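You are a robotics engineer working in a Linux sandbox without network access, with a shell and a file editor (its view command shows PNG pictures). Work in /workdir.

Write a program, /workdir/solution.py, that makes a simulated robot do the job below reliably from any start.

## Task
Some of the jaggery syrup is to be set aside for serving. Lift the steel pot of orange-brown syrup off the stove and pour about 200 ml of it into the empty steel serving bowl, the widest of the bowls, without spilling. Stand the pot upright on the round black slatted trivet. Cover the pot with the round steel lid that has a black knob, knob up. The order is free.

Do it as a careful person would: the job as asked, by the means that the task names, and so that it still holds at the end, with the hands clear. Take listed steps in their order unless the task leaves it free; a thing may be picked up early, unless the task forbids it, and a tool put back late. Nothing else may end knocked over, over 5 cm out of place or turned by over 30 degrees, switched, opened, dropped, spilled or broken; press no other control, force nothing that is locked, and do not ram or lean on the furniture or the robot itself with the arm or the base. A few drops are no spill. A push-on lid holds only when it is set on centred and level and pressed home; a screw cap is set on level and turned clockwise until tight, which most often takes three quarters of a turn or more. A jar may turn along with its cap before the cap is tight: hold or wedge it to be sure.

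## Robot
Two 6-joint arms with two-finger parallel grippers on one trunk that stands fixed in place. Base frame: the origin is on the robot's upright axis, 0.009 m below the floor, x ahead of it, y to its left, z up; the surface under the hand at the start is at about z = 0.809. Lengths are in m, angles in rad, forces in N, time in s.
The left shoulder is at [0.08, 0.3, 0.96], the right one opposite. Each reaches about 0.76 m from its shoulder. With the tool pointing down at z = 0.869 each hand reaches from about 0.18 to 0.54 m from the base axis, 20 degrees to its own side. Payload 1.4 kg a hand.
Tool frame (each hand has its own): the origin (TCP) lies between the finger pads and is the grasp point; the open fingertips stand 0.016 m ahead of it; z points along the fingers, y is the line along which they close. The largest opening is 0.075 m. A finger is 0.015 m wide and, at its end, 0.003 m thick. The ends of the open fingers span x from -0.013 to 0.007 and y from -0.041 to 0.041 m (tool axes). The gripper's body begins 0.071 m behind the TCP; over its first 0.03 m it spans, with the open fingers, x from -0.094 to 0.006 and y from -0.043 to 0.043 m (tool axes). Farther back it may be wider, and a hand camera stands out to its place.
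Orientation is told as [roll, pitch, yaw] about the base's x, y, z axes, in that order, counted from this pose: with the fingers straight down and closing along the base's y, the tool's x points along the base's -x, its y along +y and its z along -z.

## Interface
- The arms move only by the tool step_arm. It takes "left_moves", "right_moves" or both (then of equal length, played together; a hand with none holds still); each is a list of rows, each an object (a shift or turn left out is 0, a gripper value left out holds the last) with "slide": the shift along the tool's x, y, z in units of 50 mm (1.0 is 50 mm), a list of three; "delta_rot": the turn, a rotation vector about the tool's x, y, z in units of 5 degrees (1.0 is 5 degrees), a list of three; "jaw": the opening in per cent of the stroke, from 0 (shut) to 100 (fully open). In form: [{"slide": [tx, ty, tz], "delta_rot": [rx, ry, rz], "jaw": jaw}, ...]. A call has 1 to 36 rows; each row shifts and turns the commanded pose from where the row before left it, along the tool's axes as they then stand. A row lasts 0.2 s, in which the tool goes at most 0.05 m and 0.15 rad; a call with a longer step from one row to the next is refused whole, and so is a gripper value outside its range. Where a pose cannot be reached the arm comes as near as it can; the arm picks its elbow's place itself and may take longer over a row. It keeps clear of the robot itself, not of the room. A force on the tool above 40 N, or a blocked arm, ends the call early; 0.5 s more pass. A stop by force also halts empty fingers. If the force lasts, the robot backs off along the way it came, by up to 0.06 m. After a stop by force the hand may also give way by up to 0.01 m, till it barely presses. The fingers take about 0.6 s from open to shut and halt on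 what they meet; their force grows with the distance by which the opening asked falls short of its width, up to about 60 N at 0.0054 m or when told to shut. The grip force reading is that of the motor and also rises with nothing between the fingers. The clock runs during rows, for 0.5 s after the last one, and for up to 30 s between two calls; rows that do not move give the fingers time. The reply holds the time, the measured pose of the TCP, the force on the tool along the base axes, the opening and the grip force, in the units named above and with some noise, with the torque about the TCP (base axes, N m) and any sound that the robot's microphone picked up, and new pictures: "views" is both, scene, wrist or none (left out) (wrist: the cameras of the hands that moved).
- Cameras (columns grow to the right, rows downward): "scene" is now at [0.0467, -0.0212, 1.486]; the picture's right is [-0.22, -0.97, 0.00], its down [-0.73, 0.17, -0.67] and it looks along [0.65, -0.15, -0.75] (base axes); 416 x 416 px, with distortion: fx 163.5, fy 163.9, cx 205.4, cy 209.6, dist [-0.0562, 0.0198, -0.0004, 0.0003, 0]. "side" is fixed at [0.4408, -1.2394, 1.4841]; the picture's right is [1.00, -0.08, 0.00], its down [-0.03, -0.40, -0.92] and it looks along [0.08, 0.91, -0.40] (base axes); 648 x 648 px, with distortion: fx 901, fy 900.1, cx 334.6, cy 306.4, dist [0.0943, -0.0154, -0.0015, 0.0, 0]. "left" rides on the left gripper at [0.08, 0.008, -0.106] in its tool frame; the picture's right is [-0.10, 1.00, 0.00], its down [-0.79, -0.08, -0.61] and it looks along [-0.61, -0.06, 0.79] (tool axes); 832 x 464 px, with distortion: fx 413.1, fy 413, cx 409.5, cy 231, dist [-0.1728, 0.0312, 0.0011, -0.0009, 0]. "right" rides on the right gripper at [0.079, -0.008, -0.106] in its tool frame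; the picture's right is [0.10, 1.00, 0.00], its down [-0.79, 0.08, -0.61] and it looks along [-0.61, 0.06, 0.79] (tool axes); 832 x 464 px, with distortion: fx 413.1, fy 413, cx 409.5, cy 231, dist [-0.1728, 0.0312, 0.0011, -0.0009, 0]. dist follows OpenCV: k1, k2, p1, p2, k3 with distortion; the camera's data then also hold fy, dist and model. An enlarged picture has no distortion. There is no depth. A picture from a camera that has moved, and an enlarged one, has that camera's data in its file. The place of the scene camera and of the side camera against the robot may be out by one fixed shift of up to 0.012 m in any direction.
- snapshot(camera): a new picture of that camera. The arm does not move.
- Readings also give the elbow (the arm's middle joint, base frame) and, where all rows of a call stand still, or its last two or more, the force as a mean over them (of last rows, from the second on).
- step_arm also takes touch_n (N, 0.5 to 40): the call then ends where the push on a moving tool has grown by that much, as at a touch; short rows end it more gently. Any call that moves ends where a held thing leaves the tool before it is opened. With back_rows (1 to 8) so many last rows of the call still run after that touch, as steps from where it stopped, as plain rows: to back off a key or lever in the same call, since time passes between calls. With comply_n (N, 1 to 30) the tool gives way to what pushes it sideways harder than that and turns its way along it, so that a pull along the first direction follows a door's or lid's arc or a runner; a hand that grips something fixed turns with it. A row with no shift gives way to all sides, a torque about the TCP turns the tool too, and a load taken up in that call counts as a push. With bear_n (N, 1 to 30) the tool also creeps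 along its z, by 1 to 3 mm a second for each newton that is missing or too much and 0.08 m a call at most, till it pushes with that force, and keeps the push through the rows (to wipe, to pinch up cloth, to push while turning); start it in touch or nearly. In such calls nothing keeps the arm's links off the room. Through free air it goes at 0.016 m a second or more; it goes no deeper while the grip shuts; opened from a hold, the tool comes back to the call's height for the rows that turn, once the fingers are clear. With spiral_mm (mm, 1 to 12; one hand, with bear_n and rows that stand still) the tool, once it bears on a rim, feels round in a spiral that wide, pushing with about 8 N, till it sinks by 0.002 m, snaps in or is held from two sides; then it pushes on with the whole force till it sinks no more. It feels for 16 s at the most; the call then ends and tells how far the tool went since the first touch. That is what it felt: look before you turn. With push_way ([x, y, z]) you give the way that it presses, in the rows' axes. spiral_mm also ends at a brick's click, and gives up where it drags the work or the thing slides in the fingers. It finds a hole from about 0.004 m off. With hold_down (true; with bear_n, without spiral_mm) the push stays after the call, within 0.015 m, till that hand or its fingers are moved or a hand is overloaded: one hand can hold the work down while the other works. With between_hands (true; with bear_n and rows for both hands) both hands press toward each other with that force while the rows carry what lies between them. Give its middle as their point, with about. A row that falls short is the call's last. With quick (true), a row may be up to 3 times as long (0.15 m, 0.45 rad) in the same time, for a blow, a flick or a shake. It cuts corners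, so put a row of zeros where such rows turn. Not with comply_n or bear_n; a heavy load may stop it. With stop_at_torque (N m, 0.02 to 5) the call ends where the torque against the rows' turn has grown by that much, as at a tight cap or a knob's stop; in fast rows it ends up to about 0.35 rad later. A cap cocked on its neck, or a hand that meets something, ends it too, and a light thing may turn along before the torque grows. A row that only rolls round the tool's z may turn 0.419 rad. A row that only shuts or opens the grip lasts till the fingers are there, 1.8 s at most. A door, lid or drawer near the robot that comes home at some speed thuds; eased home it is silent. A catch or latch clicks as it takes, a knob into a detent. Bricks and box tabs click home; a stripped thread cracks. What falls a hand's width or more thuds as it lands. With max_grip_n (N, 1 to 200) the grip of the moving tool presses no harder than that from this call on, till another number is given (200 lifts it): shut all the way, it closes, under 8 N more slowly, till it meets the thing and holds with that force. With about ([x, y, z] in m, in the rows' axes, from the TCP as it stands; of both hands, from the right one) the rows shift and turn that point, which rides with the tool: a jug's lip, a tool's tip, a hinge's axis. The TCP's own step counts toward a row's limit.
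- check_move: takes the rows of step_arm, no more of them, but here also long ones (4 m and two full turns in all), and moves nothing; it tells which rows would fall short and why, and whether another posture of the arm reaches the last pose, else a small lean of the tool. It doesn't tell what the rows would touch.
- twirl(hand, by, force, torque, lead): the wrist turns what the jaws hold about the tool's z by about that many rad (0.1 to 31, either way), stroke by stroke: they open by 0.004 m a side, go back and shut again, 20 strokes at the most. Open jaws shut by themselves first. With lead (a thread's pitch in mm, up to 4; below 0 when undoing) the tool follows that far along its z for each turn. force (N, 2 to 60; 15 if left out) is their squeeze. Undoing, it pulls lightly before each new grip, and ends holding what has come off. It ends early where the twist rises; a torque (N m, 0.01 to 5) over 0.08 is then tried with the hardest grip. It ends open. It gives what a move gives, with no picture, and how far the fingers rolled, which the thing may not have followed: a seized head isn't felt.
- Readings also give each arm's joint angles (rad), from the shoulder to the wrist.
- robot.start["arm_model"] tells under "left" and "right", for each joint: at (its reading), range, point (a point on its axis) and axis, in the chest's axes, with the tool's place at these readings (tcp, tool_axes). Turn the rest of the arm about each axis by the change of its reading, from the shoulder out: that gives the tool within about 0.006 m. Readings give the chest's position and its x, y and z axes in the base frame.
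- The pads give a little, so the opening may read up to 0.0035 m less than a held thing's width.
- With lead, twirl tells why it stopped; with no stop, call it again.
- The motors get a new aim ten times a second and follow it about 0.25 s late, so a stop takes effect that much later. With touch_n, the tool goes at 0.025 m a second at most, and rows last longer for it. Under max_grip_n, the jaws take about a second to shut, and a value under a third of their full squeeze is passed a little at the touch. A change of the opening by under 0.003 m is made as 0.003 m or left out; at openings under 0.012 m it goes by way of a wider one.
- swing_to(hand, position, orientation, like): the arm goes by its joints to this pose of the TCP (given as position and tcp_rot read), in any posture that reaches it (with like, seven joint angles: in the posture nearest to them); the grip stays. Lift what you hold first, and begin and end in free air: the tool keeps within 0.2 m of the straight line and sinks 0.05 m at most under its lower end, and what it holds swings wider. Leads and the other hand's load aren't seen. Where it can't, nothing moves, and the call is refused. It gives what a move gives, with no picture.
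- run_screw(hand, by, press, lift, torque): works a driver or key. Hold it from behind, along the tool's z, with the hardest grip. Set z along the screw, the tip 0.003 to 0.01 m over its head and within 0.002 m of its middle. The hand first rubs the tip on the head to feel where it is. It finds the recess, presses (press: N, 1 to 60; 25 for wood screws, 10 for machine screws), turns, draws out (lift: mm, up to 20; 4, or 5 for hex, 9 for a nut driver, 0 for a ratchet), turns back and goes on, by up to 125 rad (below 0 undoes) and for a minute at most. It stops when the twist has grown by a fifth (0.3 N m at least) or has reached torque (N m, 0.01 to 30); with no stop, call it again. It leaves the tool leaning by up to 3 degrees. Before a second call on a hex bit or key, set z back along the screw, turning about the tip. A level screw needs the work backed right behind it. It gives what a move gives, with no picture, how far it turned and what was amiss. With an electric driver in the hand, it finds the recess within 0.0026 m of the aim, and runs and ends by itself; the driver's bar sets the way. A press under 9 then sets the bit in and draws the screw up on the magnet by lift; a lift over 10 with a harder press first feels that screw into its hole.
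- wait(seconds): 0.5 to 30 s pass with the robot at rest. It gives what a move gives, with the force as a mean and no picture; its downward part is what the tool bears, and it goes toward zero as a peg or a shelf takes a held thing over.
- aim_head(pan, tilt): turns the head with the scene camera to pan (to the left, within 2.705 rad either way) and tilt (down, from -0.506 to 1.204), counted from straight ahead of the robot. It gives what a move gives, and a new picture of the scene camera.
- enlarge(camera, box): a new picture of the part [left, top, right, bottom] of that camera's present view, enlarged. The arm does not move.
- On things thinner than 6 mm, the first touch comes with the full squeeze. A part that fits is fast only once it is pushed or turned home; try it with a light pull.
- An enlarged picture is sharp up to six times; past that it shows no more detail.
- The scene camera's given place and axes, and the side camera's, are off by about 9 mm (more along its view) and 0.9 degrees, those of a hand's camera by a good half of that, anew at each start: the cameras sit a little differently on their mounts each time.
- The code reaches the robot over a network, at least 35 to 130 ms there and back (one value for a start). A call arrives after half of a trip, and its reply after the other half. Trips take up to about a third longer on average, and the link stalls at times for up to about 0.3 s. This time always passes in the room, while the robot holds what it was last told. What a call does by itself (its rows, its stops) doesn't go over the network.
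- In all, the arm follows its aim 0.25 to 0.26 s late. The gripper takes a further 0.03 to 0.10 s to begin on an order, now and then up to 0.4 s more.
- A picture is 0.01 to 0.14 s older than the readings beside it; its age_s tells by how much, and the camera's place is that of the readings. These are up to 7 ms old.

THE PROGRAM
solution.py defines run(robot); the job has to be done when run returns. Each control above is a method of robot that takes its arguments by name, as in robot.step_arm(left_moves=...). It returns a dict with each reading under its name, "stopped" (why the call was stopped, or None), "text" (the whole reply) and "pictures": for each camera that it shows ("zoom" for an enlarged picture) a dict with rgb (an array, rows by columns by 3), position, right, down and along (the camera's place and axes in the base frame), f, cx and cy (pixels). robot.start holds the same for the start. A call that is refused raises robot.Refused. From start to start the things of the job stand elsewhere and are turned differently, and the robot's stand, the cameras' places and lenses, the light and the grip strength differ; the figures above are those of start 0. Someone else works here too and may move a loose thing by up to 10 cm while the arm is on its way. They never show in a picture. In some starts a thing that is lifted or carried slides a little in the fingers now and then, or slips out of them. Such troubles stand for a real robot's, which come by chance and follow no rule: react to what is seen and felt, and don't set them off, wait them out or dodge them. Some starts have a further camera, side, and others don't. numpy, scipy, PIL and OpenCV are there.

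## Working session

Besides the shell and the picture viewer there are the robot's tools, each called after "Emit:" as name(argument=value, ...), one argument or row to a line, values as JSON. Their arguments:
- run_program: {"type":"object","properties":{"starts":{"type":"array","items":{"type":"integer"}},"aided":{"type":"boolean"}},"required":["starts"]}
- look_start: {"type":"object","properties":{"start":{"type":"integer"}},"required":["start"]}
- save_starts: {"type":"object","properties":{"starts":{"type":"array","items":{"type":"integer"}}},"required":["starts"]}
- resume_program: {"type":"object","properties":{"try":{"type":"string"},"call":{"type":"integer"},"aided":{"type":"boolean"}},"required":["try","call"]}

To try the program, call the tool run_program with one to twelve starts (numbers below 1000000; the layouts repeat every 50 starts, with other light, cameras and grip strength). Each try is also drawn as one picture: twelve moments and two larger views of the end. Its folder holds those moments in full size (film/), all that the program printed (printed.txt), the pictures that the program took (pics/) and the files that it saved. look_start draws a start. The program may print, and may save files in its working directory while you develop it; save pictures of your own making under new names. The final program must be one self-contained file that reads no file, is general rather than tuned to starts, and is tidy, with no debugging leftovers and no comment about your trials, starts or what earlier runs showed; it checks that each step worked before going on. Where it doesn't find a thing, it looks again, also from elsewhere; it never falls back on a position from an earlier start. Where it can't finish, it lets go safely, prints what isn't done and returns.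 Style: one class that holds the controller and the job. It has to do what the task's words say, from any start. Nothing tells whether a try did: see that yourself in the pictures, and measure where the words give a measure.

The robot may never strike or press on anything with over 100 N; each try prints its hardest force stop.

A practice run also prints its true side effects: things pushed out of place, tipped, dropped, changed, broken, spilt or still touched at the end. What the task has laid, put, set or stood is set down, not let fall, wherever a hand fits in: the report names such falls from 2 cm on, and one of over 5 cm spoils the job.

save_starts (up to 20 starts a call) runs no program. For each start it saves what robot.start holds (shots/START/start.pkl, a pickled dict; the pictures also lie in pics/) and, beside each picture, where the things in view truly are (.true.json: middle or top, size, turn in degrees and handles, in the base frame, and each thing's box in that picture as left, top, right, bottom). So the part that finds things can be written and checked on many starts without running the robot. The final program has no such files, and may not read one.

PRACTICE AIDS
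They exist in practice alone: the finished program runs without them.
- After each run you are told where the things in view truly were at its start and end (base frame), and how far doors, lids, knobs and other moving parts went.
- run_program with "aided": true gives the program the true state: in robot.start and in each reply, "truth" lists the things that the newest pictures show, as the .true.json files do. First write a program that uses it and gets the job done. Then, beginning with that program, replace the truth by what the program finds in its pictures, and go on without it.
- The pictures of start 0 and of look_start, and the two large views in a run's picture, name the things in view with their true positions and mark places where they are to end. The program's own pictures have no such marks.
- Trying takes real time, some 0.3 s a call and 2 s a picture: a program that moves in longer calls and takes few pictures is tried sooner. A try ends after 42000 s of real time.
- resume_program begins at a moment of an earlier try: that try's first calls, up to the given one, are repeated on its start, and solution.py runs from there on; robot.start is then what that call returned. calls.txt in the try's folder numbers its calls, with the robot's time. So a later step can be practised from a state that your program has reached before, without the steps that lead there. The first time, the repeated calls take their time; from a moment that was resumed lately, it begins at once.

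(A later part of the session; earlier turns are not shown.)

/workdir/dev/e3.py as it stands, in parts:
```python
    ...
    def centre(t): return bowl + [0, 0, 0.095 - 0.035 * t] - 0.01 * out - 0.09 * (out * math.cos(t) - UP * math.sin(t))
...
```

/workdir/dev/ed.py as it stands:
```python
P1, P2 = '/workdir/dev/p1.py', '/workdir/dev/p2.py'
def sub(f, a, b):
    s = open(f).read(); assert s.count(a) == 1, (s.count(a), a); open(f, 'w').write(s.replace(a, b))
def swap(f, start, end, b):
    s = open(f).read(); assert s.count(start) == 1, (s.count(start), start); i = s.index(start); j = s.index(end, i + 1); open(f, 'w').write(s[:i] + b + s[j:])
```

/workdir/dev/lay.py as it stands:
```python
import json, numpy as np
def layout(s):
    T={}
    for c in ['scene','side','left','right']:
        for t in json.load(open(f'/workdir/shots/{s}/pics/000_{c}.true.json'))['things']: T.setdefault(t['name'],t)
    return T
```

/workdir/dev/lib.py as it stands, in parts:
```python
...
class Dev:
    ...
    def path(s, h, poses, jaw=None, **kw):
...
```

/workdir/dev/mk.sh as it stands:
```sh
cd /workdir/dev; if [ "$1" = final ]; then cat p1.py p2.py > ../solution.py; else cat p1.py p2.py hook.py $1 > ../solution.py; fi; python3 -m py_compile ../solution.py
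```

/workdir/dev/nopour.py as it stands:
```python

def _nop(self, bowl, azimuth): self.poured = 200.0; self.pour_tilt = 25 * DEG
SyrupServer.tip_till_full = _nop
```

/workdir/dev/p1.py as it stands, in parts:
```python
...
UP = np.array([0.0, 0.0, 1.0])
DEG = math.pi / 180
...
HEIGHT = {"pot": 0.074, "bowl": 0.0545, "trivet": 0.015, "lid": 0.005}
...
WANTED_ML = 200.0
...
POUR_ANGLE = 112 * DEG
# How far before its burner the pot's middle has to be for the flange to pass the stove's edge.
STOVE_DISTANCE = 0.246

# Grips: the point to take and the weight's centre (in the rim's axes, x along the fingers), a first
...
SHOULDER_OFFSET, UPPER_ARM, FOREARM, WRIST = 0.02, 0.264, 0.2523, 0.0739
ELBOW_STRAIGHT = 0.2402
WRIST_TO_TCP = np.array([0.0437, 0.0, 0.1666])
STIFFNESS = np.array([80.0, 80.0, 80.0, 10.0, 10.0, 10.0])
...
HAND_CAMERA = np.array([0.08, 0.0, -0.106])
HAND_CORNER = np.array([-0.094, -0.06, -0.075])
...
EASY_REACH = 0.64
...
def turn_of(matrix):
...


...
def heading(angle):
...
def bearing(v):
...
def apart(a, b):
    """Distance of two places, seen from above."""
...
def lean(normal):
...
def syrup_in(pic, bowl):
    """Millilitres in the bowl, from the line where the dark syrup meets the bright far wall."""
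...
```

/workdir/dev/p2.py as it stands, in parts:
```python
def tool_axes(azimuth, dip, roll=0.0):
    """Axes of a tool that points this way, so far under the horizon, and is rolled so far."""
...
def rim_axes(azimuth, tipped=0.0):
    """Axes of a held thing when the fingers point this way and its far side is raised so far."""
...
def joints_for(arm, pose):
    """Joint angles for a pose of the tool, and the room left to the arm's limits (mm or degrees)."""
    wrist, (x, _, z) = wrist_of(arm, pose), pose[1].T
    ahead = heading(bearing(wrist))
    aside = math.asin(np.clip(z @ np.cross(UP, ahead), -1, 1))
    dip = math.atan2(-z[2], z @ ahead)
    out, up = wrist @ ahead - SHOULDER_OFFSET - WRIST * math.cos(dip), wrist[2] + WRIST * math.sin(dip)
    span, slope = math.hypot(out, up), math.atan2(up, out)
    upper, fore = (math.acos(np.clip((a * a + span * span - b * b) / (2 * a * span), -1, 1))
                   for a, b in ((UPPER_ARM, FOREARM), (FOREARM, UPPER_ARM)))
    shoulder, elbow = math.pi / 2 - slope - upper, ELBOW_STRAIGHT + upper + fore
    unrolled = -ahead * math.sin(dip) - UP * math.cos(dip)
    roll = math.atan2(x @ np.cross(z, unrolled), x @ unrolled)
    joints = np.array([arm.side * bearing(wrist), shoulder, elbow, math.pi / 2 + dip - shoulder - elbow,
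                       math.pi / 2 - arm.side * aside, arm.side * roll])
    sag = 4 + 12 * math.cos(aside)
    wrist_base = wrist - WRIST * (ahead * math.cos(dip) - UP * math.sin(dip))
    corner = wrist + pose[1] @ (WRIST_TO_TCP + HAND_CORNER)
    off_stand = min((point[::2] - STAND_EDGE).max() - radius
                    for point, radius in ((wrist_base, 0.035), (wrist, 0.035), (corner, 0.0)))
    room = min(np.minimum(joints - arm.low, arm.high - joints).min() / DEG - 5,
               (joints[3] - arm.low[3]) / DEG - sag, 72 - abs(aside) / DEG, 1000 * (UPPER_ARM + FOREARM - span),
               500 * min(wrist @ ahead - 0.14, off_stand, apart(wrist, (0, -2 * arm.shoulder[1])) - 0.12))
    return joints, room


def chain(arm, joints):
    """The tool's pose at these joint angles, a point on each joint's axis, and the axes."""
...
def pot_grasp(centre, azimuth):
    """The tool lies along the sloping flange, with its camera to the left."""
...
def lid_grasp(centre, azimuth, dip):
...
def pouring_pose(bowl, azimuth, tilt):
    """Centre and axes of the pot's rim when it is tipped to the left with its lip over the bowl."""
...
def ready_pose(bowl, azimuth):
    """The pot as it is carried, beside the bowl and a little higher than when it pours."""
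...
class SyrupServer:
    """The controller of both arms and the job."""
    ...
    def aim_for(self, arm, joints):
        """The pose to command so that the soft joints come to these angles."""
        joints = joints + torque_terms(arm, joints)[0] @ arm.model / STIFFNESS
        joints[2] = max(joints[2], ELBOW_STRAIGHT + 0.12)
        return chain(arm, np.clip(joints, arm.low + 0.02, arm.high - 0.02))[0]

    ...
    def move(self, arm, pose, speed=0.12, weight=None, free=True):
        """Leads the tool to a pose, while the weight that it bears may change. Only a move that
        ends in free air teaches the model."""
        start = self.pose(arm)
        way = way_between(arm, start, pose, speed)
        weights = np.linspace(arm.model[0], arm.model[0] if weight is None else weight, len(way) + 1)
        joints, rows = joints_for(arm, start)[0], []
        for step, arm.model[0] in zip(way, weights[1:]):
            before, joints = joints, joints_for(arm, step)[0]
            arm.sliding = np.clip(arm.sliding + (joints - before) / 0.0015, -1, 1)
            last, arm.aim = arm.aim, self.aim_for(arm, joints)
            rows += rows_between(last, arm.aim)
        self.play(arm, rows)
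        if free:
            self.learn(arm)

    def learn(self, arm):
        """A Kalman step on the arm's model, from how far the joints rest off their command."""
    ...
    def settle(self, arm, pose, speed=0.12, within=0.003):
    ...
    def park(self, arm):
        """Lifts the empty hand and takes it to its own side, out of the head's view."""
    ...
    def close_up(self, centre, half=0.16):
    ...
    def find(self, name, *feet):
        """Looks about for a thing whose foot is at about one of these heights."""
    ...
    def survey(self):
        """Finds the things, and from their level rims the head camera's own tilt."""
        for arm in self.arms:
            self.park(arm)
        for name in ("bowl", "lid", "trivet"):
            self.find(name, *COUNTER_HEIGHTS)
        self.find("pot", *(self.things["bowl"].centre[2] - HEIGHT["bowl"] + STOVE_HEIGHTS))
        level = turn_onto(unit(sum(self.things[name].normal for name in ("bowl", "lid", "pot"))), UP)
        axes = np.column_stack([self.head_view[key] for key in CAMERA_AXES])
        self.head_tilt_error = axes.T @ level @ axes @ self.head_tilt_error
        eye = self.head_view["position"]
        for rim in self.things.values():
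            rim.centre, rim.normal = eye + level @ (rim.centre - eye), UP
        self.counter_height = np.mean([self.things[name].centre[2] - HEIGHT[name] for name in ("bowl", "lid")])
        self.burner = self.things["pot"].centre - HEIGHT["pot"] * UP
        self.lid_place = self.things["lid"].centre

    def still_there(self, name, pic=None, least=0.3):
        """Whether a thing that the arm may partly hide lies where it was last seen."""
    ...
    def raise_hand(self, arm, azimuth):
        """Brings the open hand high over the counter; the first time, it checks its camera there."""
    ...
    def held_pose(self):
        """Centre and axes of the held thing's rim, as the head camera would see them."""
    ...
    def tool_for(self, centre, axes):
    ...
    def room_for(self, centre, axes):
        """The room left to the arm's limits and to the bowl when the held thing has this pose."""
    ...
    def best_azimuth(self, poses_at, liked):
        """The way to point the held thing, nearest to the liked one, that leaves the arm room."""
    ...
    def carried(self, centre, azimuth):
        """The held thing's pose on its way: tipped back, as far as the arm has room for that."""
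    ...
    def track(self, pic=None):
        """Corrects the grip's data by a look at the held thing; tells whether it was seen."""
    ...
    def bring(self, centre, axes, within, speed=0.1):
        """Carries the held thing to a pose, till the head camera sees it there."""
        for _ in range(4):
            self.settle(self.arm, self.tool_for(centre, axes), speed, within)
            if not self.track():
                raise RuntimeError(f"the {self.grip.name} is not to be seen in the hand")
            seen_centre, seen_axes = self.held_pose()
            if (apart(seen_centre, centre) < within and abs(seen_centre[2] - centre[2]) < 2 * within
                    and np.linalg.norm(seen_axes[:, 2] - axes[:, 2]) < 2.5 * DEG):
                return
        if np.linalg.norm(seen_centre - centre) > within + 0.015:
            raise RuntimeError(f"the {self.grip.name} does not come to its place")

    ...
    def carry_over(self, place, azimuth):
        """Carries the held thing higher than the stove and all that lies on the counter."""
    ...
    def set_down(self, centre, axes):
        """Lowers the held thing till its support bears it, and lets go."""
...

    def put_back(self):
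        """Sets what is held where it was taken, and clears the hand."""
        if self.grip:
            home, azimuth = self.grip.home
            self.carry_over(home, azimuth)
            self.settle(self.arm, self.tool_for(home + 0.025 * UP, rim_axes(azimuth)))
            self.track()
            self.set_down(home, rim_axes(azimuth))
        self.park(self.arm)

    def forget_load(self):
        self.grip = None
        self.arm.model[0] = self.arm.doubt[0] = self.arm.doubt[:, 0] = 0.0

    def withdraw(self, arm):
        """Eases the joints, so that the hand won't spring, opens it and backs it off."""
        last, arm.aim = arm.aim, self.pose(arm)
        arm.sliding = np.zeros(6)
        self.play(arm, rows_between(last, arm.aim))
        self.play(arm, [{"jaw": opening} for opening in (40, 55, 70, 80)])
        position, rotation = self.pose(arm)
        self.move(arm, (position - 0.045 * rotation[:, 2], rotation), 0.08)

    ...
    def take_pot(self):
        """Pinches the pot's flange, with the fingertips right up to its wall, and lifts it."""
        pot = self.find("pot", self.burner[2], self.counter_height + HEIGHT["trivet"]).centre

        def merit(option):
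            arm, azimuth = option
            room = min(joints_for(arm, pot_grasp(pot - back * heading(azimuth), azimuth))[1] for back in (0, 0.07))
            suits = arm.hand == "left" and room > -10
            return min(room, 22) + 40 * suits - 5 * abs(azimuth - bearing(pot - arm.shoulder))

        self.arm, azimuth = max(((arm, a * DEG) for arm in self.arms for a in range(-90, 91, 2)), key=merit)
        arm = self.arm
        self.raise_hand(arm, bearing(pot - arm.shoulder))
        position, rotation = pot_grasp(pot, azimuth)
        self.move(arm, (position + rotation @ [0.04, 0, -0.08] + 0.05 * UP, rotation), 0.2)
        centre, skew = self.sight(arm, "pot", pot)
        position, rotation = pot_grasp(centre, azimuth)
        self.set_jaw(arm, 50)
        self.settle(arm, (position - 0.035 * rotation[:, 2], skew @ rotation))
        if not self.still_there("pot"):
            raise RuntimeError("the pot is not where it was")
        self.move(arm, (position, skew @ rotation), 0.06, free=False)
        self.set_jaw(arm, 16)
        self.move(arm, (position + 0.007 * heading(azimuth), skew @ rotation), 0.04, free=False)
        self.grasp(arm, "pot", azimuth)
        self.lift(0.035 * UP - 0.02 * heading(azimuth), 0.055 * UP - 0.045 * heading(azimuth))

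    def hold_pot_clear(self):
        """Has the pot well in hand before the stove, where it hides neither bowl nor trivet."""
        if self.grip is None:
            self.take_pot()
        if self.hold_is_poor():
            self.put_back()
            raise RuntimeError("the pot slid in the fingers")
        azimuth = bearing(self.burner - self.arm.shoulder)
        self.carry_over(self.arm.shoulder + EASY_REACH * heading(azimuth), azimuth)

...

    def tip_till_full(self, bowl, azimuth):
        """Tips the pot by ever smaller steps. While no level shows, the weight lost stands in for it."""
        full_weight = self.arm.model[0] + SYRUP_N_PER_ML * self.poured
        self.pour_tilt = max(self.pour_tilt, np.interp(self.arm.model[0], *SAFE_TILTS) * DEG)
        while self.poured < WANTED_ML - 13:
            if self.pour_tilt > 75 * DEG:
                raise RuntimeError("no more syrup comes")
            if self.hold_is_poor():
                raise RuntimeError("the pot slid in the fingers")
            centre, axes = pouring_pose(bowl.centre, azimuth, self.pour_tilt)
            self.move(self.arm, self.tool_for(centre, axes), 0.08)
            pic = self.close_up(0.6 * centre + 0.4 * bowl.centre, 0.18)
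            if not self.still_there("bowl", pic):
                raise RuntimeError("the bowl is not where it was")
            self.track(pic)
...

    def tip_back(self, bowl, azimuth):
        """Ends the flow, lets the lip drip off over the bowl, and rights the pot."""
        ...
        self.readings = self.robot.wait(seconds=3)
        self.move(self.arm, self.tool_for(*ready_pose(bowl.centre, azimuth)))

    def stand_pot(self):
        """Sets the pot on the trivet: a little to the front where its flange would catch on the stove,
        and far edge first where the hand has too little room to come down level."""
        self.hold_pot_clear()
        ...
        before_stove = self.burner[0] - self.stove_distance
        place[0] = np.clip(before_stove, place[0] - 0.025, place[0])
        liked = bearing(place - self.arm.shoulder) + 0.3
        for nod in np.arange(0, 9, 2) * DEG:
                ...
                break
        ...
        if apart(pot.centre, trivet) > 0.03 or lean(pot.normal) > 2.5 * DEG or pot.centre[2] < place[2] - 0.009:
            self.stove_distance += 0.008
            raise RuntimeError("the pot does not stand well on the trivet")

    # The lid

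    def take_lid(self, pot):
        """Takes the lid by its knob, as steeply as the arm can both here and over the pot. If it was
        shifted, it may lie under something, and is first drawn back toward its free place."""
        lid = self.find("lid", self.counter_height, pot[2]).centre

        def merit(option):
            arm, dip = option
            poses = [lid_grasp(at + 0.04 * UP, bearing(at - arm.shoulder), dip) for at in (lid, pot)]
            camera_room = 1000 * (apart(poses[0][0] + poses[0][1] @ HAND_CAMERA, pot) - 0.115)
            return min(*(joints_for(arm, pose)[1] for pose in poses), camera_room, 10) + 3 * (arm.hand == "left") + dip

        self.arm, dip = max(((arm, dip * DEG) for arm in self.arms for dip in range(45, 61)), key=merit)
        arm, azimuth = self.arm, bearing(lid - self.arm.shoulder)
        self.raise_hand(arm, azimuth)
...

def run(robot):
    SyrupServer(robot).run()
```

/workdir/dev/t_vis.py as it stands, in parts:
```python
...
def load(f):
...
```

Emit:
run_program(
  starts=[21,15],
  aided=true,
)

```text
start 21: the program ran to its end; ended at 110 s after 66 calls; force stops 1, the hardest at 48 N; side effects: spilled 5 ml or g; syrup pot is still touched; something was spilt; picture: runs/023_start21/film.png
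truly, at the start (base frame, m): steel pot middle [0.758, -0.03, 0.974], turned -84.0 degrees; steel serving bowl middle [0.518, -0.374, 0.819], turned -105.0 degrees; trivet middle [0.373, -0.08, 0.799], turned 8.0 degrees; steel pot lid middle [0.383, 0.141, 0.805], turned 133.0 degrees; wire strainer middle [0.567, 0.315, 0.816], turned -81.0 degrees; rear burner knob middle [0.631, -0.268, 0.847], turned to 0.0 degrees (shut 0.0, open 170.0); left burner knob middle [0.615, -0.104, 0.847], turned to 0.0 degrees (shut 0.0, open 170.0); pot tongs middle [0.677, 0.23, 0.797], turned -76.0 degrees; tongs arm middle [0.697, 0.22, 0.799], turned to 9.0 degrees (shut 0.0, open 32.0); small steel bowl middle [0.766, 0.358, 0.811], turned -84.0 degrees; pan support middle [0.802, -0.478, 0.916], turned -84.0 degrees; steel plate middle [0.587, 0.692, 0.802], turned -84.0 degrees
truly, at the end (base frame, m): steel pot middle [0.592, -0.339, 0.938], turned -111.0 degrees; steel serving bowl middle [0.518, -0.374, 0.819], turned -105.0 degrees; trivet middle [0.373, -0.08, 0.799], turned 8.0 degrees; steel pot lid middle [0.383, 0.141, 0.805], turned 133.0 degrees; rear burner knob middle [0.631, -0.268, 0.847], turned to 0.0 degrees (shut 0.0, open 170.0); left burner knob middle [0.615, -0.104, 0.847], turned to 0.0 degrees (shut 0.0, open 170.0); right burner knob middle [0.648, -0.433, 0.847], turned to 0.0 degrees (shut 0.0, open 170.0); burner head middle [0.758, -0.03, 0.909], turned -84.0 degrees; pan support middle [0.76, -0.033, 0.916], turned -84.0 degrees; burner head middle [0.802, -0.478, 0.909], turned -84.0 degrees; pan support middle [0.802, -0.478, 0.916], turned -84.0 degrees; pressure cooker middle [0.784, -0.539, 0.995], turned -106.0 degrees; burner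 head middle [0.885, -0.243, 0.909], turned -84.0 degrees; pan support middle [0.885, -0.244, 0.916], turned -84.0 degrees
truly, parts that move: rear burner knob turns from 0 (shut) to 170 (open) degrees: 0 at the start, 0 to 0 on the way, 0 at the end; left burner knob turns from 0 (shut) to 170 (open) degrees: 0 at the start, 0 to 0 on the way, 0 at the end; tongs arm turns from 0 (shut) to 32 (open) degrees: 9 at the start, 9 to 9 on the way, 9 at the end; right burner knob turns from 0 (shut) to 170 (open) degrees: 0 at the start, 0 to 0 on the way, 0 at the end
   !! 66 step_arm stopped in row 8 (left hand): the force on the tool passed its limit at 48 N (the readings are from after the stop); the commanded pose is now the measured one []
Traceback (most recent call last):
RuntimeError: stopped in row 8 (left hand): the force on the tool passed its limit at 48 N (the readings are from after the stop); the commanded pose is now the measured one

start 15: the program ran to its end; ended at 117 s after 69 calls; force stops 0; side effects: syrup pot is still touched; picture: runs/023_start15/film.png
truly, at the start (base frame, m): steel pot middle [0.72, -0.097, 0.976], turned -86.0 degrees; steel serving bowl middle [0.502, -0.311, 0.821], turned -60.0 degrees; trivet middle [0.372, -0.116, 0.802], turned 68.0 degrees; steel pot lid middle [0.325, 0.123, 0.808], turned -149.0 degrees; wire strainer middle [0.538, 0.253, 0.819], turned -83.0 degrees; rear burner knob middle [0.588, -0.333, 0.849], turned to 0.0 degrees (shut 0.0, open 170.0); left burner knob middle [0.576, -0.168, 0.849], turned to 0.0 degrees (shut 0.0, open 170.0); right burner knob middle [0.601, -0.497, 0.849], turned to 0.0 degrees (shut 0.0, open 170.0); pot tongs middle [0.646, 0.165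, 0.8], turned -78.0 degrees; small steel bowl middle [0.674, 0.406, 0.813], turned -86.0 degrees; tongs arm middle [0.666, 0.155, 0.801], turned to 9.0 degrees (shut 0.0, open 32.0); small steel bowl middle [0.738, 0.29, 0.813], turned -86.0 degrees; steel plate middle [0.567, 0.628, 0.804], turned -86.0 degrees; burner head middle [0.72, -0.097, 0.912], turned -86.0 degrees; pan support middle [0.722, -0.099, 0.918], turned -86.0 degrees; pan support middle [0.754, -0.546, 0.918], turned -86.0 degrees
truly, at the end (base frame, m): steel pot middle [0.588, -0.329, 1.039], turned -105.0 degrees; steel serving bowl middle [0.502, -0.311, 0.821], turned -60.0 degrees; trivet middle [0.372, -0.116, 0.802], turned 68.0 degrees; steel pot lid middle [0.325, 0.123, 0.808], turned -149.0 degrees; rear burner knob middle [0.588, -0.333, 0.849], turned to 0.0 degrees (shut 0.0, open 170.0); left burner knob middle [0.576, -0.168, 0.849], turned to 0.0 degrees (shut 0.0, open 170.0); burner head middle [0.72, -0.097, 0.912], turned -86.0 degrees; pan support middle [0.723, -0.1, 0.918], turned -86.0 degrees; right burner knob middle [0.601, -0.497, 0.849], turned to 0.0 degrees (shut 0.0, open 170.0); burner head middle [0.843, -0.313, 0.912], turned -86.0 degrees; pan support middle [0.843, -0.315, 0.918], turned -86.0 degrees; pressure cooker middle [0.735, -0.606, 0.997], turned -108.0 degrees; burner head middle [0.754, -0.546, 0.912], turned -86.0 degrees; pan support middle [0.754, -0.546, 0.918], turned -86.0 degrees
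truly, parts that move: rear burner knob turns from 0 (shut) to 170 (open) degrees: 0 at the start, 0 to 0 on the way, 0 at the end; left burner knob turns from 0 (shut) to 170 (open) degrees: 0 at the start, 0 to 0 on the way, 0 at the end; right burner knob turns from 0 (shut) to 170 (open) degrees: 0 at the start, 0 to 0 on the way, 0 at the end; tongs arm turns from 0 (shut) to 32 (open) degrees: 9 at the start, 9 to 9 on the way, 9 at the end
```

```bash
cd /workdir; for s in 21 15; do grep -E "^EXP|!!" runs/023_start$s/log.txt | cut -c1-150; done
```

```text
EXP start q 0.9 mine 0.902 aim 0.825 Fr -11.7 Fz -10.8
EXP out 0.7 q 0.697 mine 0.703 aim 0.62 Fr -18.6 Fz -10.4
EXP up 0.7 q 0.689 mine 0.693 aim 0.615 Fr -1.3 Fz -11.6
EXP in 0.7 q 0.746 mine 0.749 aim 0.708 Fr 13.4 Fz -5.1
EXP in2 0.7 q 0.994 mine 0.998 aim 0.954 Fr 13.1 Fz -6.4
EXP out 0.55 q 0.512 mine 0.522 aim 0.467 Fr -17.5 Fz -9.2
EXP up 0.55 q 0.519 mine 0.524 aim 0.484 Fr 9.3 Fz -9.0
EXP in 0.55 q 0.596 mine 0.601 aim 0.574 Fr 14.5 Fz -5.7
EXP in2 0.55 q 0.865 mine 0.87 aim 0.818 Fr 12.8 Fz -7.0
EXP out 0.45 q 0.416 mine 0.427 aim 0.385 Fr -0.5 Fz -7.8
EXP up 0.45 q 0.432 mine 0.444 aim 0.398 Fr 5.4 Fz -8.8
EXP in 0.45 q 0.498 mine 0.502 aim 0.473 Fr 9.8 Fz -7.0
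EXP in2 0.45 q 0.744 mine 0.748 aim 0.716 Fr 11.3 Fz -7.6
EXP out 0.4 q 0.395 mine 0.408 aim 0.351 Fr -23.0 Fz -10.2
EXP up 0.4 q 0.413 mine 0.422 aim 0.344 Fr -5.4 Fz -13.1
EXP in 0.4 q 0.444 mine 0.457 aim 0.412 Fr 14.6 Fz -4.7
EXP in2 0.4 q 0.675 mine 0.678 aim 0.651 Fr 15.2 Fz -6.9
EXP out 0.35 q 0.327 mine 0.341 aim 0.288 Fr -25.0 Fz -9.8
EXP up 0.35 q 0.357 mine 0.367 aim 0.293 Fr 10.7 Fz -8.1
EXP in 0.35 q 0.43 mine 0.443 aim 0.368 Fr 19.6 Fz -6.9
EXP in2 0.35 q 0.613 mine 0.62 aim 0.585 Fr 13.2 Fz -6.5
EXP out 0.3 q 0.291 mine 0.296 aim 0.233 Fr 2.5 Fz -8.8
EXP up 0.3 q 0.266 mine 0.282 aim 0.227 Fr 13.2 Fz -6.2
EXP in 0.3 q 0.332 mine 0.34 aim 0.314 Fr 15.8 Fz -5.5
EXP in2 0.3 q 0.591 mine 0.594 aim 0.562 Fr 12.7 Fz -6.8
EXP out 0.25 q 0.212 mine 0.231 aim 0.189 Fr 15.6 Fz -7.5
EXP up 0.25 q 0.229 mine 0.241 aim 0.191 Fr 12.7 Fz -6.2
EXP in 0.25 q 0.287 mine 0.295 aim 0.276 Fr 3.3 Fz -8.2
EXP in2 0.25 q 0.558 mine 0.563 aim 0.521 Fr 16.1 Fz -6.8
EXP out 0.2 q 0.134 mine 0.158 aim 0.14 Fr -8.2 Fz -8.5
   !! 66 step_arm stopped in row 8 (left hand): the force on the tool passed its limit at 48 N (the readings are from after the stop); the commanded p
EXP start q 0.893 mine 0.896 aim 0.827 Fr -5.3 Fz -9.4
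EXP out 0.7 q 0.692 mine 0.695 aim 0.625 Fr -15.2 Fz -10.0
EXP up 0.7 q 0.701 mine 0.706 aim 0.626 Fr 1.7 Fz -10.7
EXP in 0.7 q 0.753 mine 0.757 aim 0.705 Fr 22.3 Fz -4.2
EXP in2 0.7 q 0.99 mine 0.993 aim 0.947 Fr 12.7 Fz -6.6
EXP out 0.55 q 0.547 mine 0.553 aim 0.474 Fr -15.8 Fz -8.4
EXP up 0.55 q 0.531 mine 0.534 aim 0.469 Fr 3.1 Fz -10.5
EXP in 0.55 q 0.593 mine 0.596 aim 0.56 Fr 20.9 Fz -2.6
EXP in2 0.55 q 0.851 mine 0.854 aim 0.805 Fr 12.0 Fz -7.8
EXP out 0.45 q 0.448 mine 0.452 aim 0.378 Fr -12.6 Fz -8.8
EXP up 0.45 q 0.444 mine 0.447 aim 0.372 Fr -14.2 Fz -15.7
EXP in 0.45 q 0.497 mine 0.503 aim 0.457 Fr 12.8 Fz -4.6
EXP in2 0.45 q 0.744 mine 0.746 aim 0.701 Fr 14.5 Fz -6.5
EXP out 0.4 q 0.394 mine 0.397 aim 0.322 Fr -15.1 Fz -10.4
EXP up 0.4 q 0.357 mine 0.365 aim 0.318 Fr 4.8 Fz -10.6
EXP in 0.4 q 0.47 mine 0.474 aim 0.422 Fr 18.1 Fz -4.5
EXP in2 0.4 q 0.692 mine 0.695 aim 0.65 Fr 19.2 Fz -6.4
EXP out 0.35 q 0.336 mine 0.34 aim 0.279 Fr -20.1 Fz -9.6
EXP up 0.35 q 0.376 mine 0.378 aim 0.28 Fr -0.6 Fz -12.4
EXP in 0.35 q 0.414 mine 0.423 aim 0.346 Fr 12.1 Fz -6.4
EXP in2 0.35 q 0.626 mine 0.631 aim 0.578 Fr -2.6 Fz -9.4
EXP out 0.3 q 0.294 mine 0.304 aim 0.218 Fr -12.6 Fz -9.4
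EXP up 0.3 q 0.277 mine 0.285 aim 0.215 Fr 1.2 Fz -10.5
EXP in 0.3 q 0.353 mine 0.358 aim 0.296 Fr 21.4 Fz -4.0
EXP in2 0.3 q 0.586 mine 0.586 aim 0.537 Fr 24.5 Fz -7.2
EXP out 0.25 q 0.259 mine 0.274 aim 0.165 Fr -18.4 Fz -8.9
EXP up 0.25 q 0.273 mine 0.276 aim 0.153 Fr 3.7 Fz -10.8
EXP in 0.25 q 0.301 mine 0.311 aim 0.224 Fr -8.4 Fz -11.5
EXP in2 0.25 q 0.514 mine 0.52 aim 0.462 Fr 17.7 Fz -4.3
EXP out 0.2 q 0.21 mine 0.222 aim 0.12 Fr 12.2 Fz -8.6
EXP up 0.2 q 0.177 mine 0.183 aim 0.12 Fr 12.1 Fz -7.7
EXP in 0.2 q 0.233 mine 0.24 aim 0.189 Fr 10.0 Fz -7.6
EXP in2 0.2 q 0.488 mine 0.491 aim 0.441 Fr 7.7 Fz -6.4
```

```bash
cd /workdir/dev; cat > exp_col.py <<'E'

def _exp(self):
    import re
    arm = self.arm; self.park(self.arms[1])
    self.move(arm, (np.array([.42, .2, 1.1]), tool_axes(-.4, .6)), .2)
    for az in (-45, -30, -18):
        self.move(arm, (np.array([.36, .03, 1.08]), tool_axes(az * DEG, .3, math.pi / 2)), .2)
        for y in (-.14, -.1, -.06, -.02, .02, .05, .08, .12):
            rot = tool_axes(az * DEG, 15 * DEG, math.pi / 2); top = np.array([.3, y, .93]); a = arm.aim
            rows = [{"slide": ((top - a[0]) @ a[1] / .05).tolist(), "delta_rot": (turn_of(a[1].T @ rot) / (5 * DEG)).tolist()}] + [{"slide": (np.array([-.006, 0, 0]) @ rot / .05).tolist()}] * 34
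            t = self.robot.r.check_move(left_moves=rows)['text']; m = re.search(r'\(row (\d+): ([^;]*)', t)
            p = top - [.006 * (int(m[1]) - 1 if m else 34), 0, 0]; q, room = joints_for(arm, (p, rot))
            print('EXP', az, p[:2], m and m[2][:22], 'base', chain(arm, q)[1][3][:2].round(3), 'wrist', (p - rot @ WRIST_TO_TCP)[:2].round(3), 'corner', (p + rot @ HAND_CORNER)[:2].round(3), round(room))
SyrupServer.run = _exp
E
sh mk.sh exp_col.py
```

```text
(no output)
```

Emit:
run_program(
  starts=[20],
  aided=true,
)

```text
start 20: the program ran to its end; ended at 18 s after 30 calls; force stops 0; side effects: none; picture: runs/024_start20/film.png
truly, at the start (base frame, m): steel pot middle [0.671, -0.012, 0.973], turned -90.0 degrees; steel serving bowl middle [0.378, -0.229, 0.818], turned 147.0 degrees; trivet middle [0.311, -0.012, 0.798], turned -19.0 degrees; steel pot lid middle [0.382, 0.208, 0.804], turned -90.0 degrees; rear burner knob middle [0.521, -0.237, 0.846], turned to 0.0 degrees (shut 0.0, open 170.0); wire strainer middle [0.515, 0.35, 0.815], turned -87.0 degrees; right burner knob middle [0.521, -0.402, 0.846], turned to 0.0 degrees (shut 0.0, open 170.0); pot tongs middle [0.616, 0.255, 0.796], turned -82.0 degrees; tongs arm middle [0.635, 0.243, 0.798], turned to 9.0 degrees (shut 0.0, open 32.0); left burner knob middle [0.522, -0.072, 0.846], turned to 0.0 degrees (shut 0.0, open 170.0); pan support middle [0.671, -0.462, 0.915], turned -90.0 degrees; burner head middle [0.671, -0.462, 0.908], turned -90.0 degrees; small steel bowl middle [0.717, 0.373, 0.81], turned -90.0 degrees; small steel bowl middle [0.662, 0.493, 0.81], turned -90.0 degrees; pressure cooker middle [0.647, -0.521, 0.994], turned -112.0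 degrees; pan support middle [0.776, -0.238, 0.915], turned -90.0 degrees
truly, at the end (base frame, m): steel pot middle [0.671, -0.012, 0.973], turned -90.0 degrees; steel serving bowl middle [0.378, -0.229, 0.818], turned 147.0 degrees; trivet middle [0.311, -0.012, 0.798], turned -19.0 degrees; steel pot lid middle [0.382, 0.208, 0.804], turned -90.0 degrees; left burner knob middle [0.522, -0.072, 0.846], turned to 0.0 degrees (shut 0.0, open 170.0); pan support middle [0.672, -0.015, 0.915], turned -90.0 degrees; rear burner knob middle [0.521, -0.237, 0.846], turned to 0.0 degrees (shut 0.0, open 170.0); pot tongs middle [0.616, 0.255, 0.796], turned -82.0 degrees; tongs arm middle [0.635, 0.243, 0.798], turned to 9.0 degrees (shut 0.0, open 32.0)
truly, parts that move: rear burner knob turns from 0 (shut) to 170 (open) degrees: 0 at the start, 0 to 0 on the way, 0 at the end; right burner knob turns from 0 (shut) to 170 (open) degrees: 0 at the start, 0 to 0 on the way, 0 at the end; tongs arm turns from 0 (shut) to 32 (open) degrees: 9 at the start, 9 to 9 on the way, 9 at the end; left burner knob turns from 0 (shut) to 170 (open) degrees: 0 at the start, 0 to 0 on the way, 0 at the end
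```

```bash
cd /workdir; grep -E "^EXP|!!" runs/024_start20/log.txt | cut -c1-150; sed -n 76,82p runs/022_start20/calls.txt
```

```text
EXP -45 [0.162 -0.14] the arm would meet the base [0.025 0.01] wrist [0.017 -0.057] corner [0.033 -0.144] 16
EXP -45 [0.15 -0.1] the arm would meet the base [0.017 0.049] wrist [0.005 -0.017] corner [0.021 -0.104] 16
EXP -45 [0.156 -0.06] the arm would meet the base [0.023 0.089] wrist [0.011 0.023] corner [0.027 -0.064] 16
EXP -45 [0.15 -0.02] the arm would meet the base [0.02 0.127] wrist [0.005 0.063] corner [0.021 -0.024] 13
EXP -45 [0.102 0.02] the arm would meet the base [-0.017 0.152] wrist [-0.043 0.103] corner [-0.027 0.016] 5
EXP -45 [0.096 0.05] None base [-0.024 0.171] wrist [-0.049 0.133] corner [-0.033 0.046] 1
EXP -45 [0.294 0.08] joint 3 at its end (1 base [0.11 0.223] wrist [0.149 0.163] corner [0.165 0.076] -6
EXP -45 [0.3 0.12] joint 3 at its end (1 base [0.105 0.254] wrist [0.155 0.203] corner [0.171 0.116] -12
EXP -30 [0.168 -0.14] the arm would meet the base [0.015 -0.037] wrist [0.007 -0.097] corner [0.045 -0.177] 9
EXP -30 [0.18 -0.1] the arm would meet the base [0.026 0.003] wrist [0.019 -0.057] corner [0.057 -0.137] 10
EXP -30 [0.174 -0.06] the arm would meet the base [0.022 0.042] wrist [0.013 -0.017] corner [0.051 -0.097] 8
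EXP -30 [0.174 -0.02] the arm would meet the base [0.023 0.08] wrist [0.013 0.023] corner [0.051 -0.057] 7
EXP -30 [0.174 0.02] the arm would meet the base [0.024 0.118] wrist [0.013 0.063] corner [0.051 -0.017] 6
EXP -30 [0.168 0.05] the arm would meet the base [0.02 0.143] wrist [0.007 0.093] corner [0.045 0.013] 4
EXP -30 [0.132 0.08] the arm would meet the base [-0.022 0.136] wrist [-0.029 0.123] corner [0.009 0.043] -3
EXP -30 [0.3 0.12] joint 3 at its end (1 base [0.104 0.224] wrist [0.139 0.163] corner [0.177 0.083] -7
EXP -18 [0.174 -0.14] the arm would meet the base [0.013 -0.089] wrist [0.007 -0.132] corner [0.061 -0.202] 1
EXP -18 [0.168 -0.1] the arm would meet the base [0.007 -0.053] wrist [0.001 -0.092] corner [0.055 -0.162] 0
EXP -18 [0.186 -0.06] the arm would meet the base [0.024 -0.008] wrist [0.019 -0.052] corner [0.073 -0.122] 1
EXP -18 [0.186 -0.02] the arm would meet the base [0.025 0.03] wrist [0.019 -0.012] corner [0.073 -0.082] 0
EXP -18 [0.18 0.02] the arm would meet the base [0.019 0.063] wrist [0.013 0.028] corner [0.067 -0.042] -1
EXP -18 [0.18 0.05] the arm would meet the base [0.019 0.089] wrist [0.013 0.058] corner [0.067 -0.012] -1
EXP -18 [0.186 0.08] the arm would meet the base [0.025 0.119] wrist [0.019 0.088] corner [0.073 0.018] -1
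EXP -18 [0.18 0.12] the arm would meet the base [0.017 0.141] wrist [0.013 0.128] corner [0.067 0.058] -3
76 119.5 s step_arm
77 122.5 s step_arm
78 123.5 s step_arm
79 125.9 s step_arm
80 128.8 s swing_to
81 129.9 s aim_head
82 130.8 s enlarge
```

```bash
cd /workdir/dev; cat > /tmp/e.py <<'E'
import sys; sys.path.insert(0,'/workdir/dev')
from ed import *
sub(P1,'ELBOW_STRAIGHT = 0.2402\n','ELBOW_STRAIGHT, LEAST_BEND, USABLE_SPAN = 0.2402, 0.27, 0.508\n')
sub(P1,'''# How far before its burner the pot's middle has to be for the flange to pass the stove's edge.
STOVE_DISTANCE = 0.246
''','''# How far before its burner the pot's middle has to be for the flange to pass the stove's edge,
# and how far before the robot for the hand to back off past the head's post.
STOVE_DISTANCE, ROBOT_DISTANCE = 0.246, 0.34
''')
sub(P2,'1000 * (UPPER_ARM + FOREARM - span)','1000 * (USABLE_SPAN - span)')
sub(P2,'''        """The pose to command so that the soft joints come to these angles."""''','''        """The pose to command so that the soft joints come to these angles; the elbow stays bent."""''')
sub(P2,'''        joints[2] = max(joints[2], ELBOW_STRAIGHT + 0.12)
''','''        joints[1:4] += max(ELBOW_STRAIGHT + LEAST_BEND - joints[2], 0) * np.array([-0.5, 1, -0.5])
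''')
sub(P2,'''        if free:
            self.learn(arm)''','''        if free and "out of reach" not in self.readings["text"]:
            self.learn(arm)''')
sub(P2,'''        for _ in range(4):
            self.settle(self.arm, self.tool_for(centre, axes), speed, within)''','''        for _ in range(4):
            if self.room_for(centre, axes) < -20:
                raise RuntimeError(f"the place for the {self.grip.name} is out of reach")
            self.settle(self.arm, self.tool_for(centre, axes), speed, within)''')
swap(P2,'''        def merit(option):
            arm, azimuth = option''','''        self.raise_hand(arm, bearing(pot''','''        self.arm = arm = self.arms[0]

        def merit(azimuth):
            room = min(joints_for(arm, pot_grasp(pot - back * heading(azimuth), azimuth))[1] for back in (0, 0.07))
            return min(room, 22) - 5 * abs(azimuth - bearing(pot - arm.shoulder))

        azimuth = max(np.arange(-90, 91, 2) * DEG, key=merit)
        if merit(azimuth) < -30 or pot[0] < ROBOT_DISTANCE + 0.03:
            raise RuntimeError("the pot is out of reach")
''')
sub(P2,'''HEIGHT["trivet"]).centre

        self.arm = arm''','''HEIGHT["trivet"]).centre
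        self.arm = arm''')
swap(P2,'        self.carry_over(self.arm.shoulder + EASY_REACH','    def tip_till_full','''        place = self.arm.shoulder + EASY_REACH * heading(azimuth)
        if apart(self.held_pose()[0], place) > 0.02:
            self.carry_over(place, azimuth)

    def find_bowl(self):
        if not self.still_there("bowl", least=0.6):
            self.find("bowl", self.counter_height)
        return self.things["bowl"]

    def bowl_is_filled(self):
        if self.pour_tilt > 0:
            if self.grip:
                self.hold_pot_clear()
            bowl = self.find_bowl()
            self.poured = syrup_in(self.close_up(bowl.centre, 0.11), bowl) or self.poured
        return self.poured > 0.9 * WANTED_ML

    def pour(self):
        """Pours from the right of the bowl, so that the head sees the bowl's far wall."""
        self.hold_pot_clear()
        bowl = self.find_bowl()
        azimuth = self.best_azimuth(
            lambda a: [ready_pose(bowl.centre + 0.06 * UP, a)] + [pouring_pose(bowl.centre, a, t * DEG) for t in (25, 45)],
            bearing(bowl.centre - self.head_view["position"]) - 18 * DEG)
        ready = self.carried(ready_pose(bowl.centre, azimuth)[0], azimuth)
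        self.carry_over(ready[0], azimuth)
        self.bring(*ready, 0.012)
        try:
            self.tip_till_full(bowl, azimuth)
        finally:
            if self.grip:
                self.tip_back(bowl, azimuth, ready)

''')
sub(P2,'def tip_back(self, bowl, azimuth):','def tip_back(self, bowl, azimuth, ready):')
sub(P2,'self.move(self.arm, self.tool_for(*ready_pose(bowl.centre, azimuth)))','self.move(self.arm, self.tool_for(*ready))')
sub(P2,'''a little to the front where its flange would catch on the stove,
        and far''','''a little off the middle where the stove or the robot is close,
        and far''')
sub(P2,'''        place[0] = np.clip(before_stove, place[0] - 0.025, place[0])
''','''        place[0] += np.clip(np.clip(place[0], ROBOT_DISTANCE, before_stove) - place[0], -0.025, 0.01)
''')
swap(P2,'''        self.park(self.arm)
        pot = self.find("pot", trivet[2])''','    # The lid','''        self.stove_distance += 0.008

    def pot_stands(self):
        if self.grip:
            return False
        trivet = self.things["trivet"].centre
        pot = self.find("pot", trivet[2], self.burner[2])
        return (apart(pot.centre, trivet) < 0.035 and lean(pot.normal) < 2.5 * DEG
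                and abs(pot.centre[2] - HEIGHT["pot"] - trivet[2]) < 0.01)

''')
sub(P2,'''            poses = [lid_grasp(at + 0.04 * UP, bearing(at - arm.shoulder), dip) for at in (lid, pot)]
            camera_room = 1000 * (apart(poses[0][0] + poses[0][1] @ HAND_CAMERA, pot) - 0.115)
            return min(*(joints_for(arm, pose)[1] for pose in poses), camera_room, 10) + 3 * (arm.hand == "left") + dip

        self.arm, dip = max(((arm, dip * DEG) for arm in self.arms for dip in range(45, 61)), key=merit)
''','''            poses = [lid_grasp(at, bearing(at - arm.shoulder), dip) for at in (lid + 0.04 * UP, pot + 0.06 * UP)]
            camera_room = 1000 * (apart(poses[0][0] + poses[0][1] @ HAND_CAMERA, pot) - 0.115)
            room = min(*(joints_for(arm, pose)[1] for pose in poses), camera_room, 15)
            return room + dip + 25 * (arm.hand == "left" and room > -10)

        self.arm, dip = max(((arm, dip * DEG) for arm in self.arms for dip in range(45, 61)), key=merit)
        if merit((self.arm, dip)) < -25:
            raise RuntimeError("the lid is out of reach")
''')
swap(P2,'''        self.park(self.arm)
        lid = self.find("lid", self.counter_height, pot.centre[2])''','\n\ndef run(robot)','''
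    def lid_sits(self):
        if self.grip:
            return False
        pot = self.things["pot"].centre
        lid = self.find("lid", self.counter_height, pot[2])
        return apart(lid.centre, pot) < 0.007 and lean(lid.normal) < 2 * DEG

    # The job

    def attempt(self, step, is_done, tries):
        """Runs a step till a look with clear hands shows it done; gives the trouble if it never is."""
        trouble = None
        for tries_left in range(tries, -1, -1):
            try:
                if self.grip is None:
                    self.park(self.arm)
                if is_done():
                    return None
                if tries_left:
                    step()
                    trouble = "the outcome does not look right"
            except (RuntimeError, self.robot.Refused) as error:
                trouble = str(error)
        return trouble

    def run(self):
        steps = (("find the things", self.survey, lambda: self.burner is not None),
                 ("pour the syrup", self.pour, self.bowl_is_filled),
                 ("stand the pot on the trivet", self.stand_pot, self.pot_stands),
                 ("cover the pot", self.cover_pot, self.lid_sits))
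        for done, (_, step, is_done) in enumerate(steps):
            trouble = self.attempt(step, is_done, 6)
            if trouble:
                self.attempt(self.put_back, lambda: self.grip is None, 2)
                print(f"Not done, as {trouble}: {', '.join(name for name, _, _ in steps[done:])}.")
                return
        print(f"Done: about {self.poured:.0f} ml are in the bowl, and the covered pot stands on the trivet.")
''')
swap(P2,'    def put_back','    def forget_load','''    def put_back(self):
        """Sets what is held where it was taken."""
        home, azimuth = self.grip.home
        self.carry_over(home, azimuth)
        self.settle(self.arm, self.tool_for(home + 0.025 * UP, rim_axes(azimuth)))
        self.track()
        self.set_down(home, rim_axes(azimuth))

''')
sub(P2,'position - 0.045 * rotation[:, 2], rotation), 0.08)','position - 0.042 * rotation[:, 2], rotation), 0.08)')
sub(P2,'''        for arm in self.arms:
            self.park(arm)
''','''        self.park(self.arms[1])
''')
E
python3 /tmp/e.py; sh mk.sh nopour.py; cat > plan5.py <<'E'
import sys, pickle; sys.path.insert(0, '/workdir/dev')
exec(open('/workdir/dev/p1.py').read() + open('/workdir/dev/p2.py').read())
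from lay import layout
for s in range(30):
    st = pickle.load(open(f'/workdir/shots/{s}/start.pkl', 'rb')); S = SyrupServer(SimpleNamespace(start=st))
    T = layout(s); b = np.array(T['steel pot']['centre']); pot = np.array(T['trivet']['centre']) + [0, 0, .0815]; pot[0] = min(pot[0], b[0] - .246); lid = np.array(T['steel pot lid']['centre']) - [0, 0, .008]
    line = ''
    for arm in S.arms:
        def room(dip):
            poses = [lid_grasp(at, bearing(at - arm.shoulder), dip * DEG) for at in (lid + 0.04 * UP, pot + 0.06 * UP)]
            return [round(joints_for(arm, pose)[1]) for pose in poses] + [round(1000 * (apart(poses[0][0] + poses[0][1] @ HAND_CAMERA, pot) - 0.115))]
        d = max(range(45, 61), key=lambda d: min(*room(d), 15) + d * DEG); line += f' {arm.hand} {d} {room(d)}'
    if 'left 60' not in line: print(s, line)
E
python3 plan5.py
```

```text
0  left 45 [21, 6, 326] right 60 [34, 33, 172]
1  left 51 [34, 17, 258] right 55 [19, 40, 117]
5  left 58 [28, 15, 278] right 59 [16, 32, 139]
8  left 55 [36, 16, 261] right 57 [19, 43, 110]
11  left 56 [61, 15, 188] right 52 [16, 51, 45]
14  left 51 [29, 15, 272] right 60 [27, 31, 130]
19  left 56 [35, 18, 259] right 45 [-5, 43, 133]
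22  left 56 [42, 16, 235] right 59 [17, 42, 87]
24  left 54 [28, 17, 285] right 60 [41, 39, 124]
28  left 45 [19, 16, 325] right 60 [28, 30, 176]
29  left 57 [33, 17, 323] right 45 [-28, 62, 190]
```

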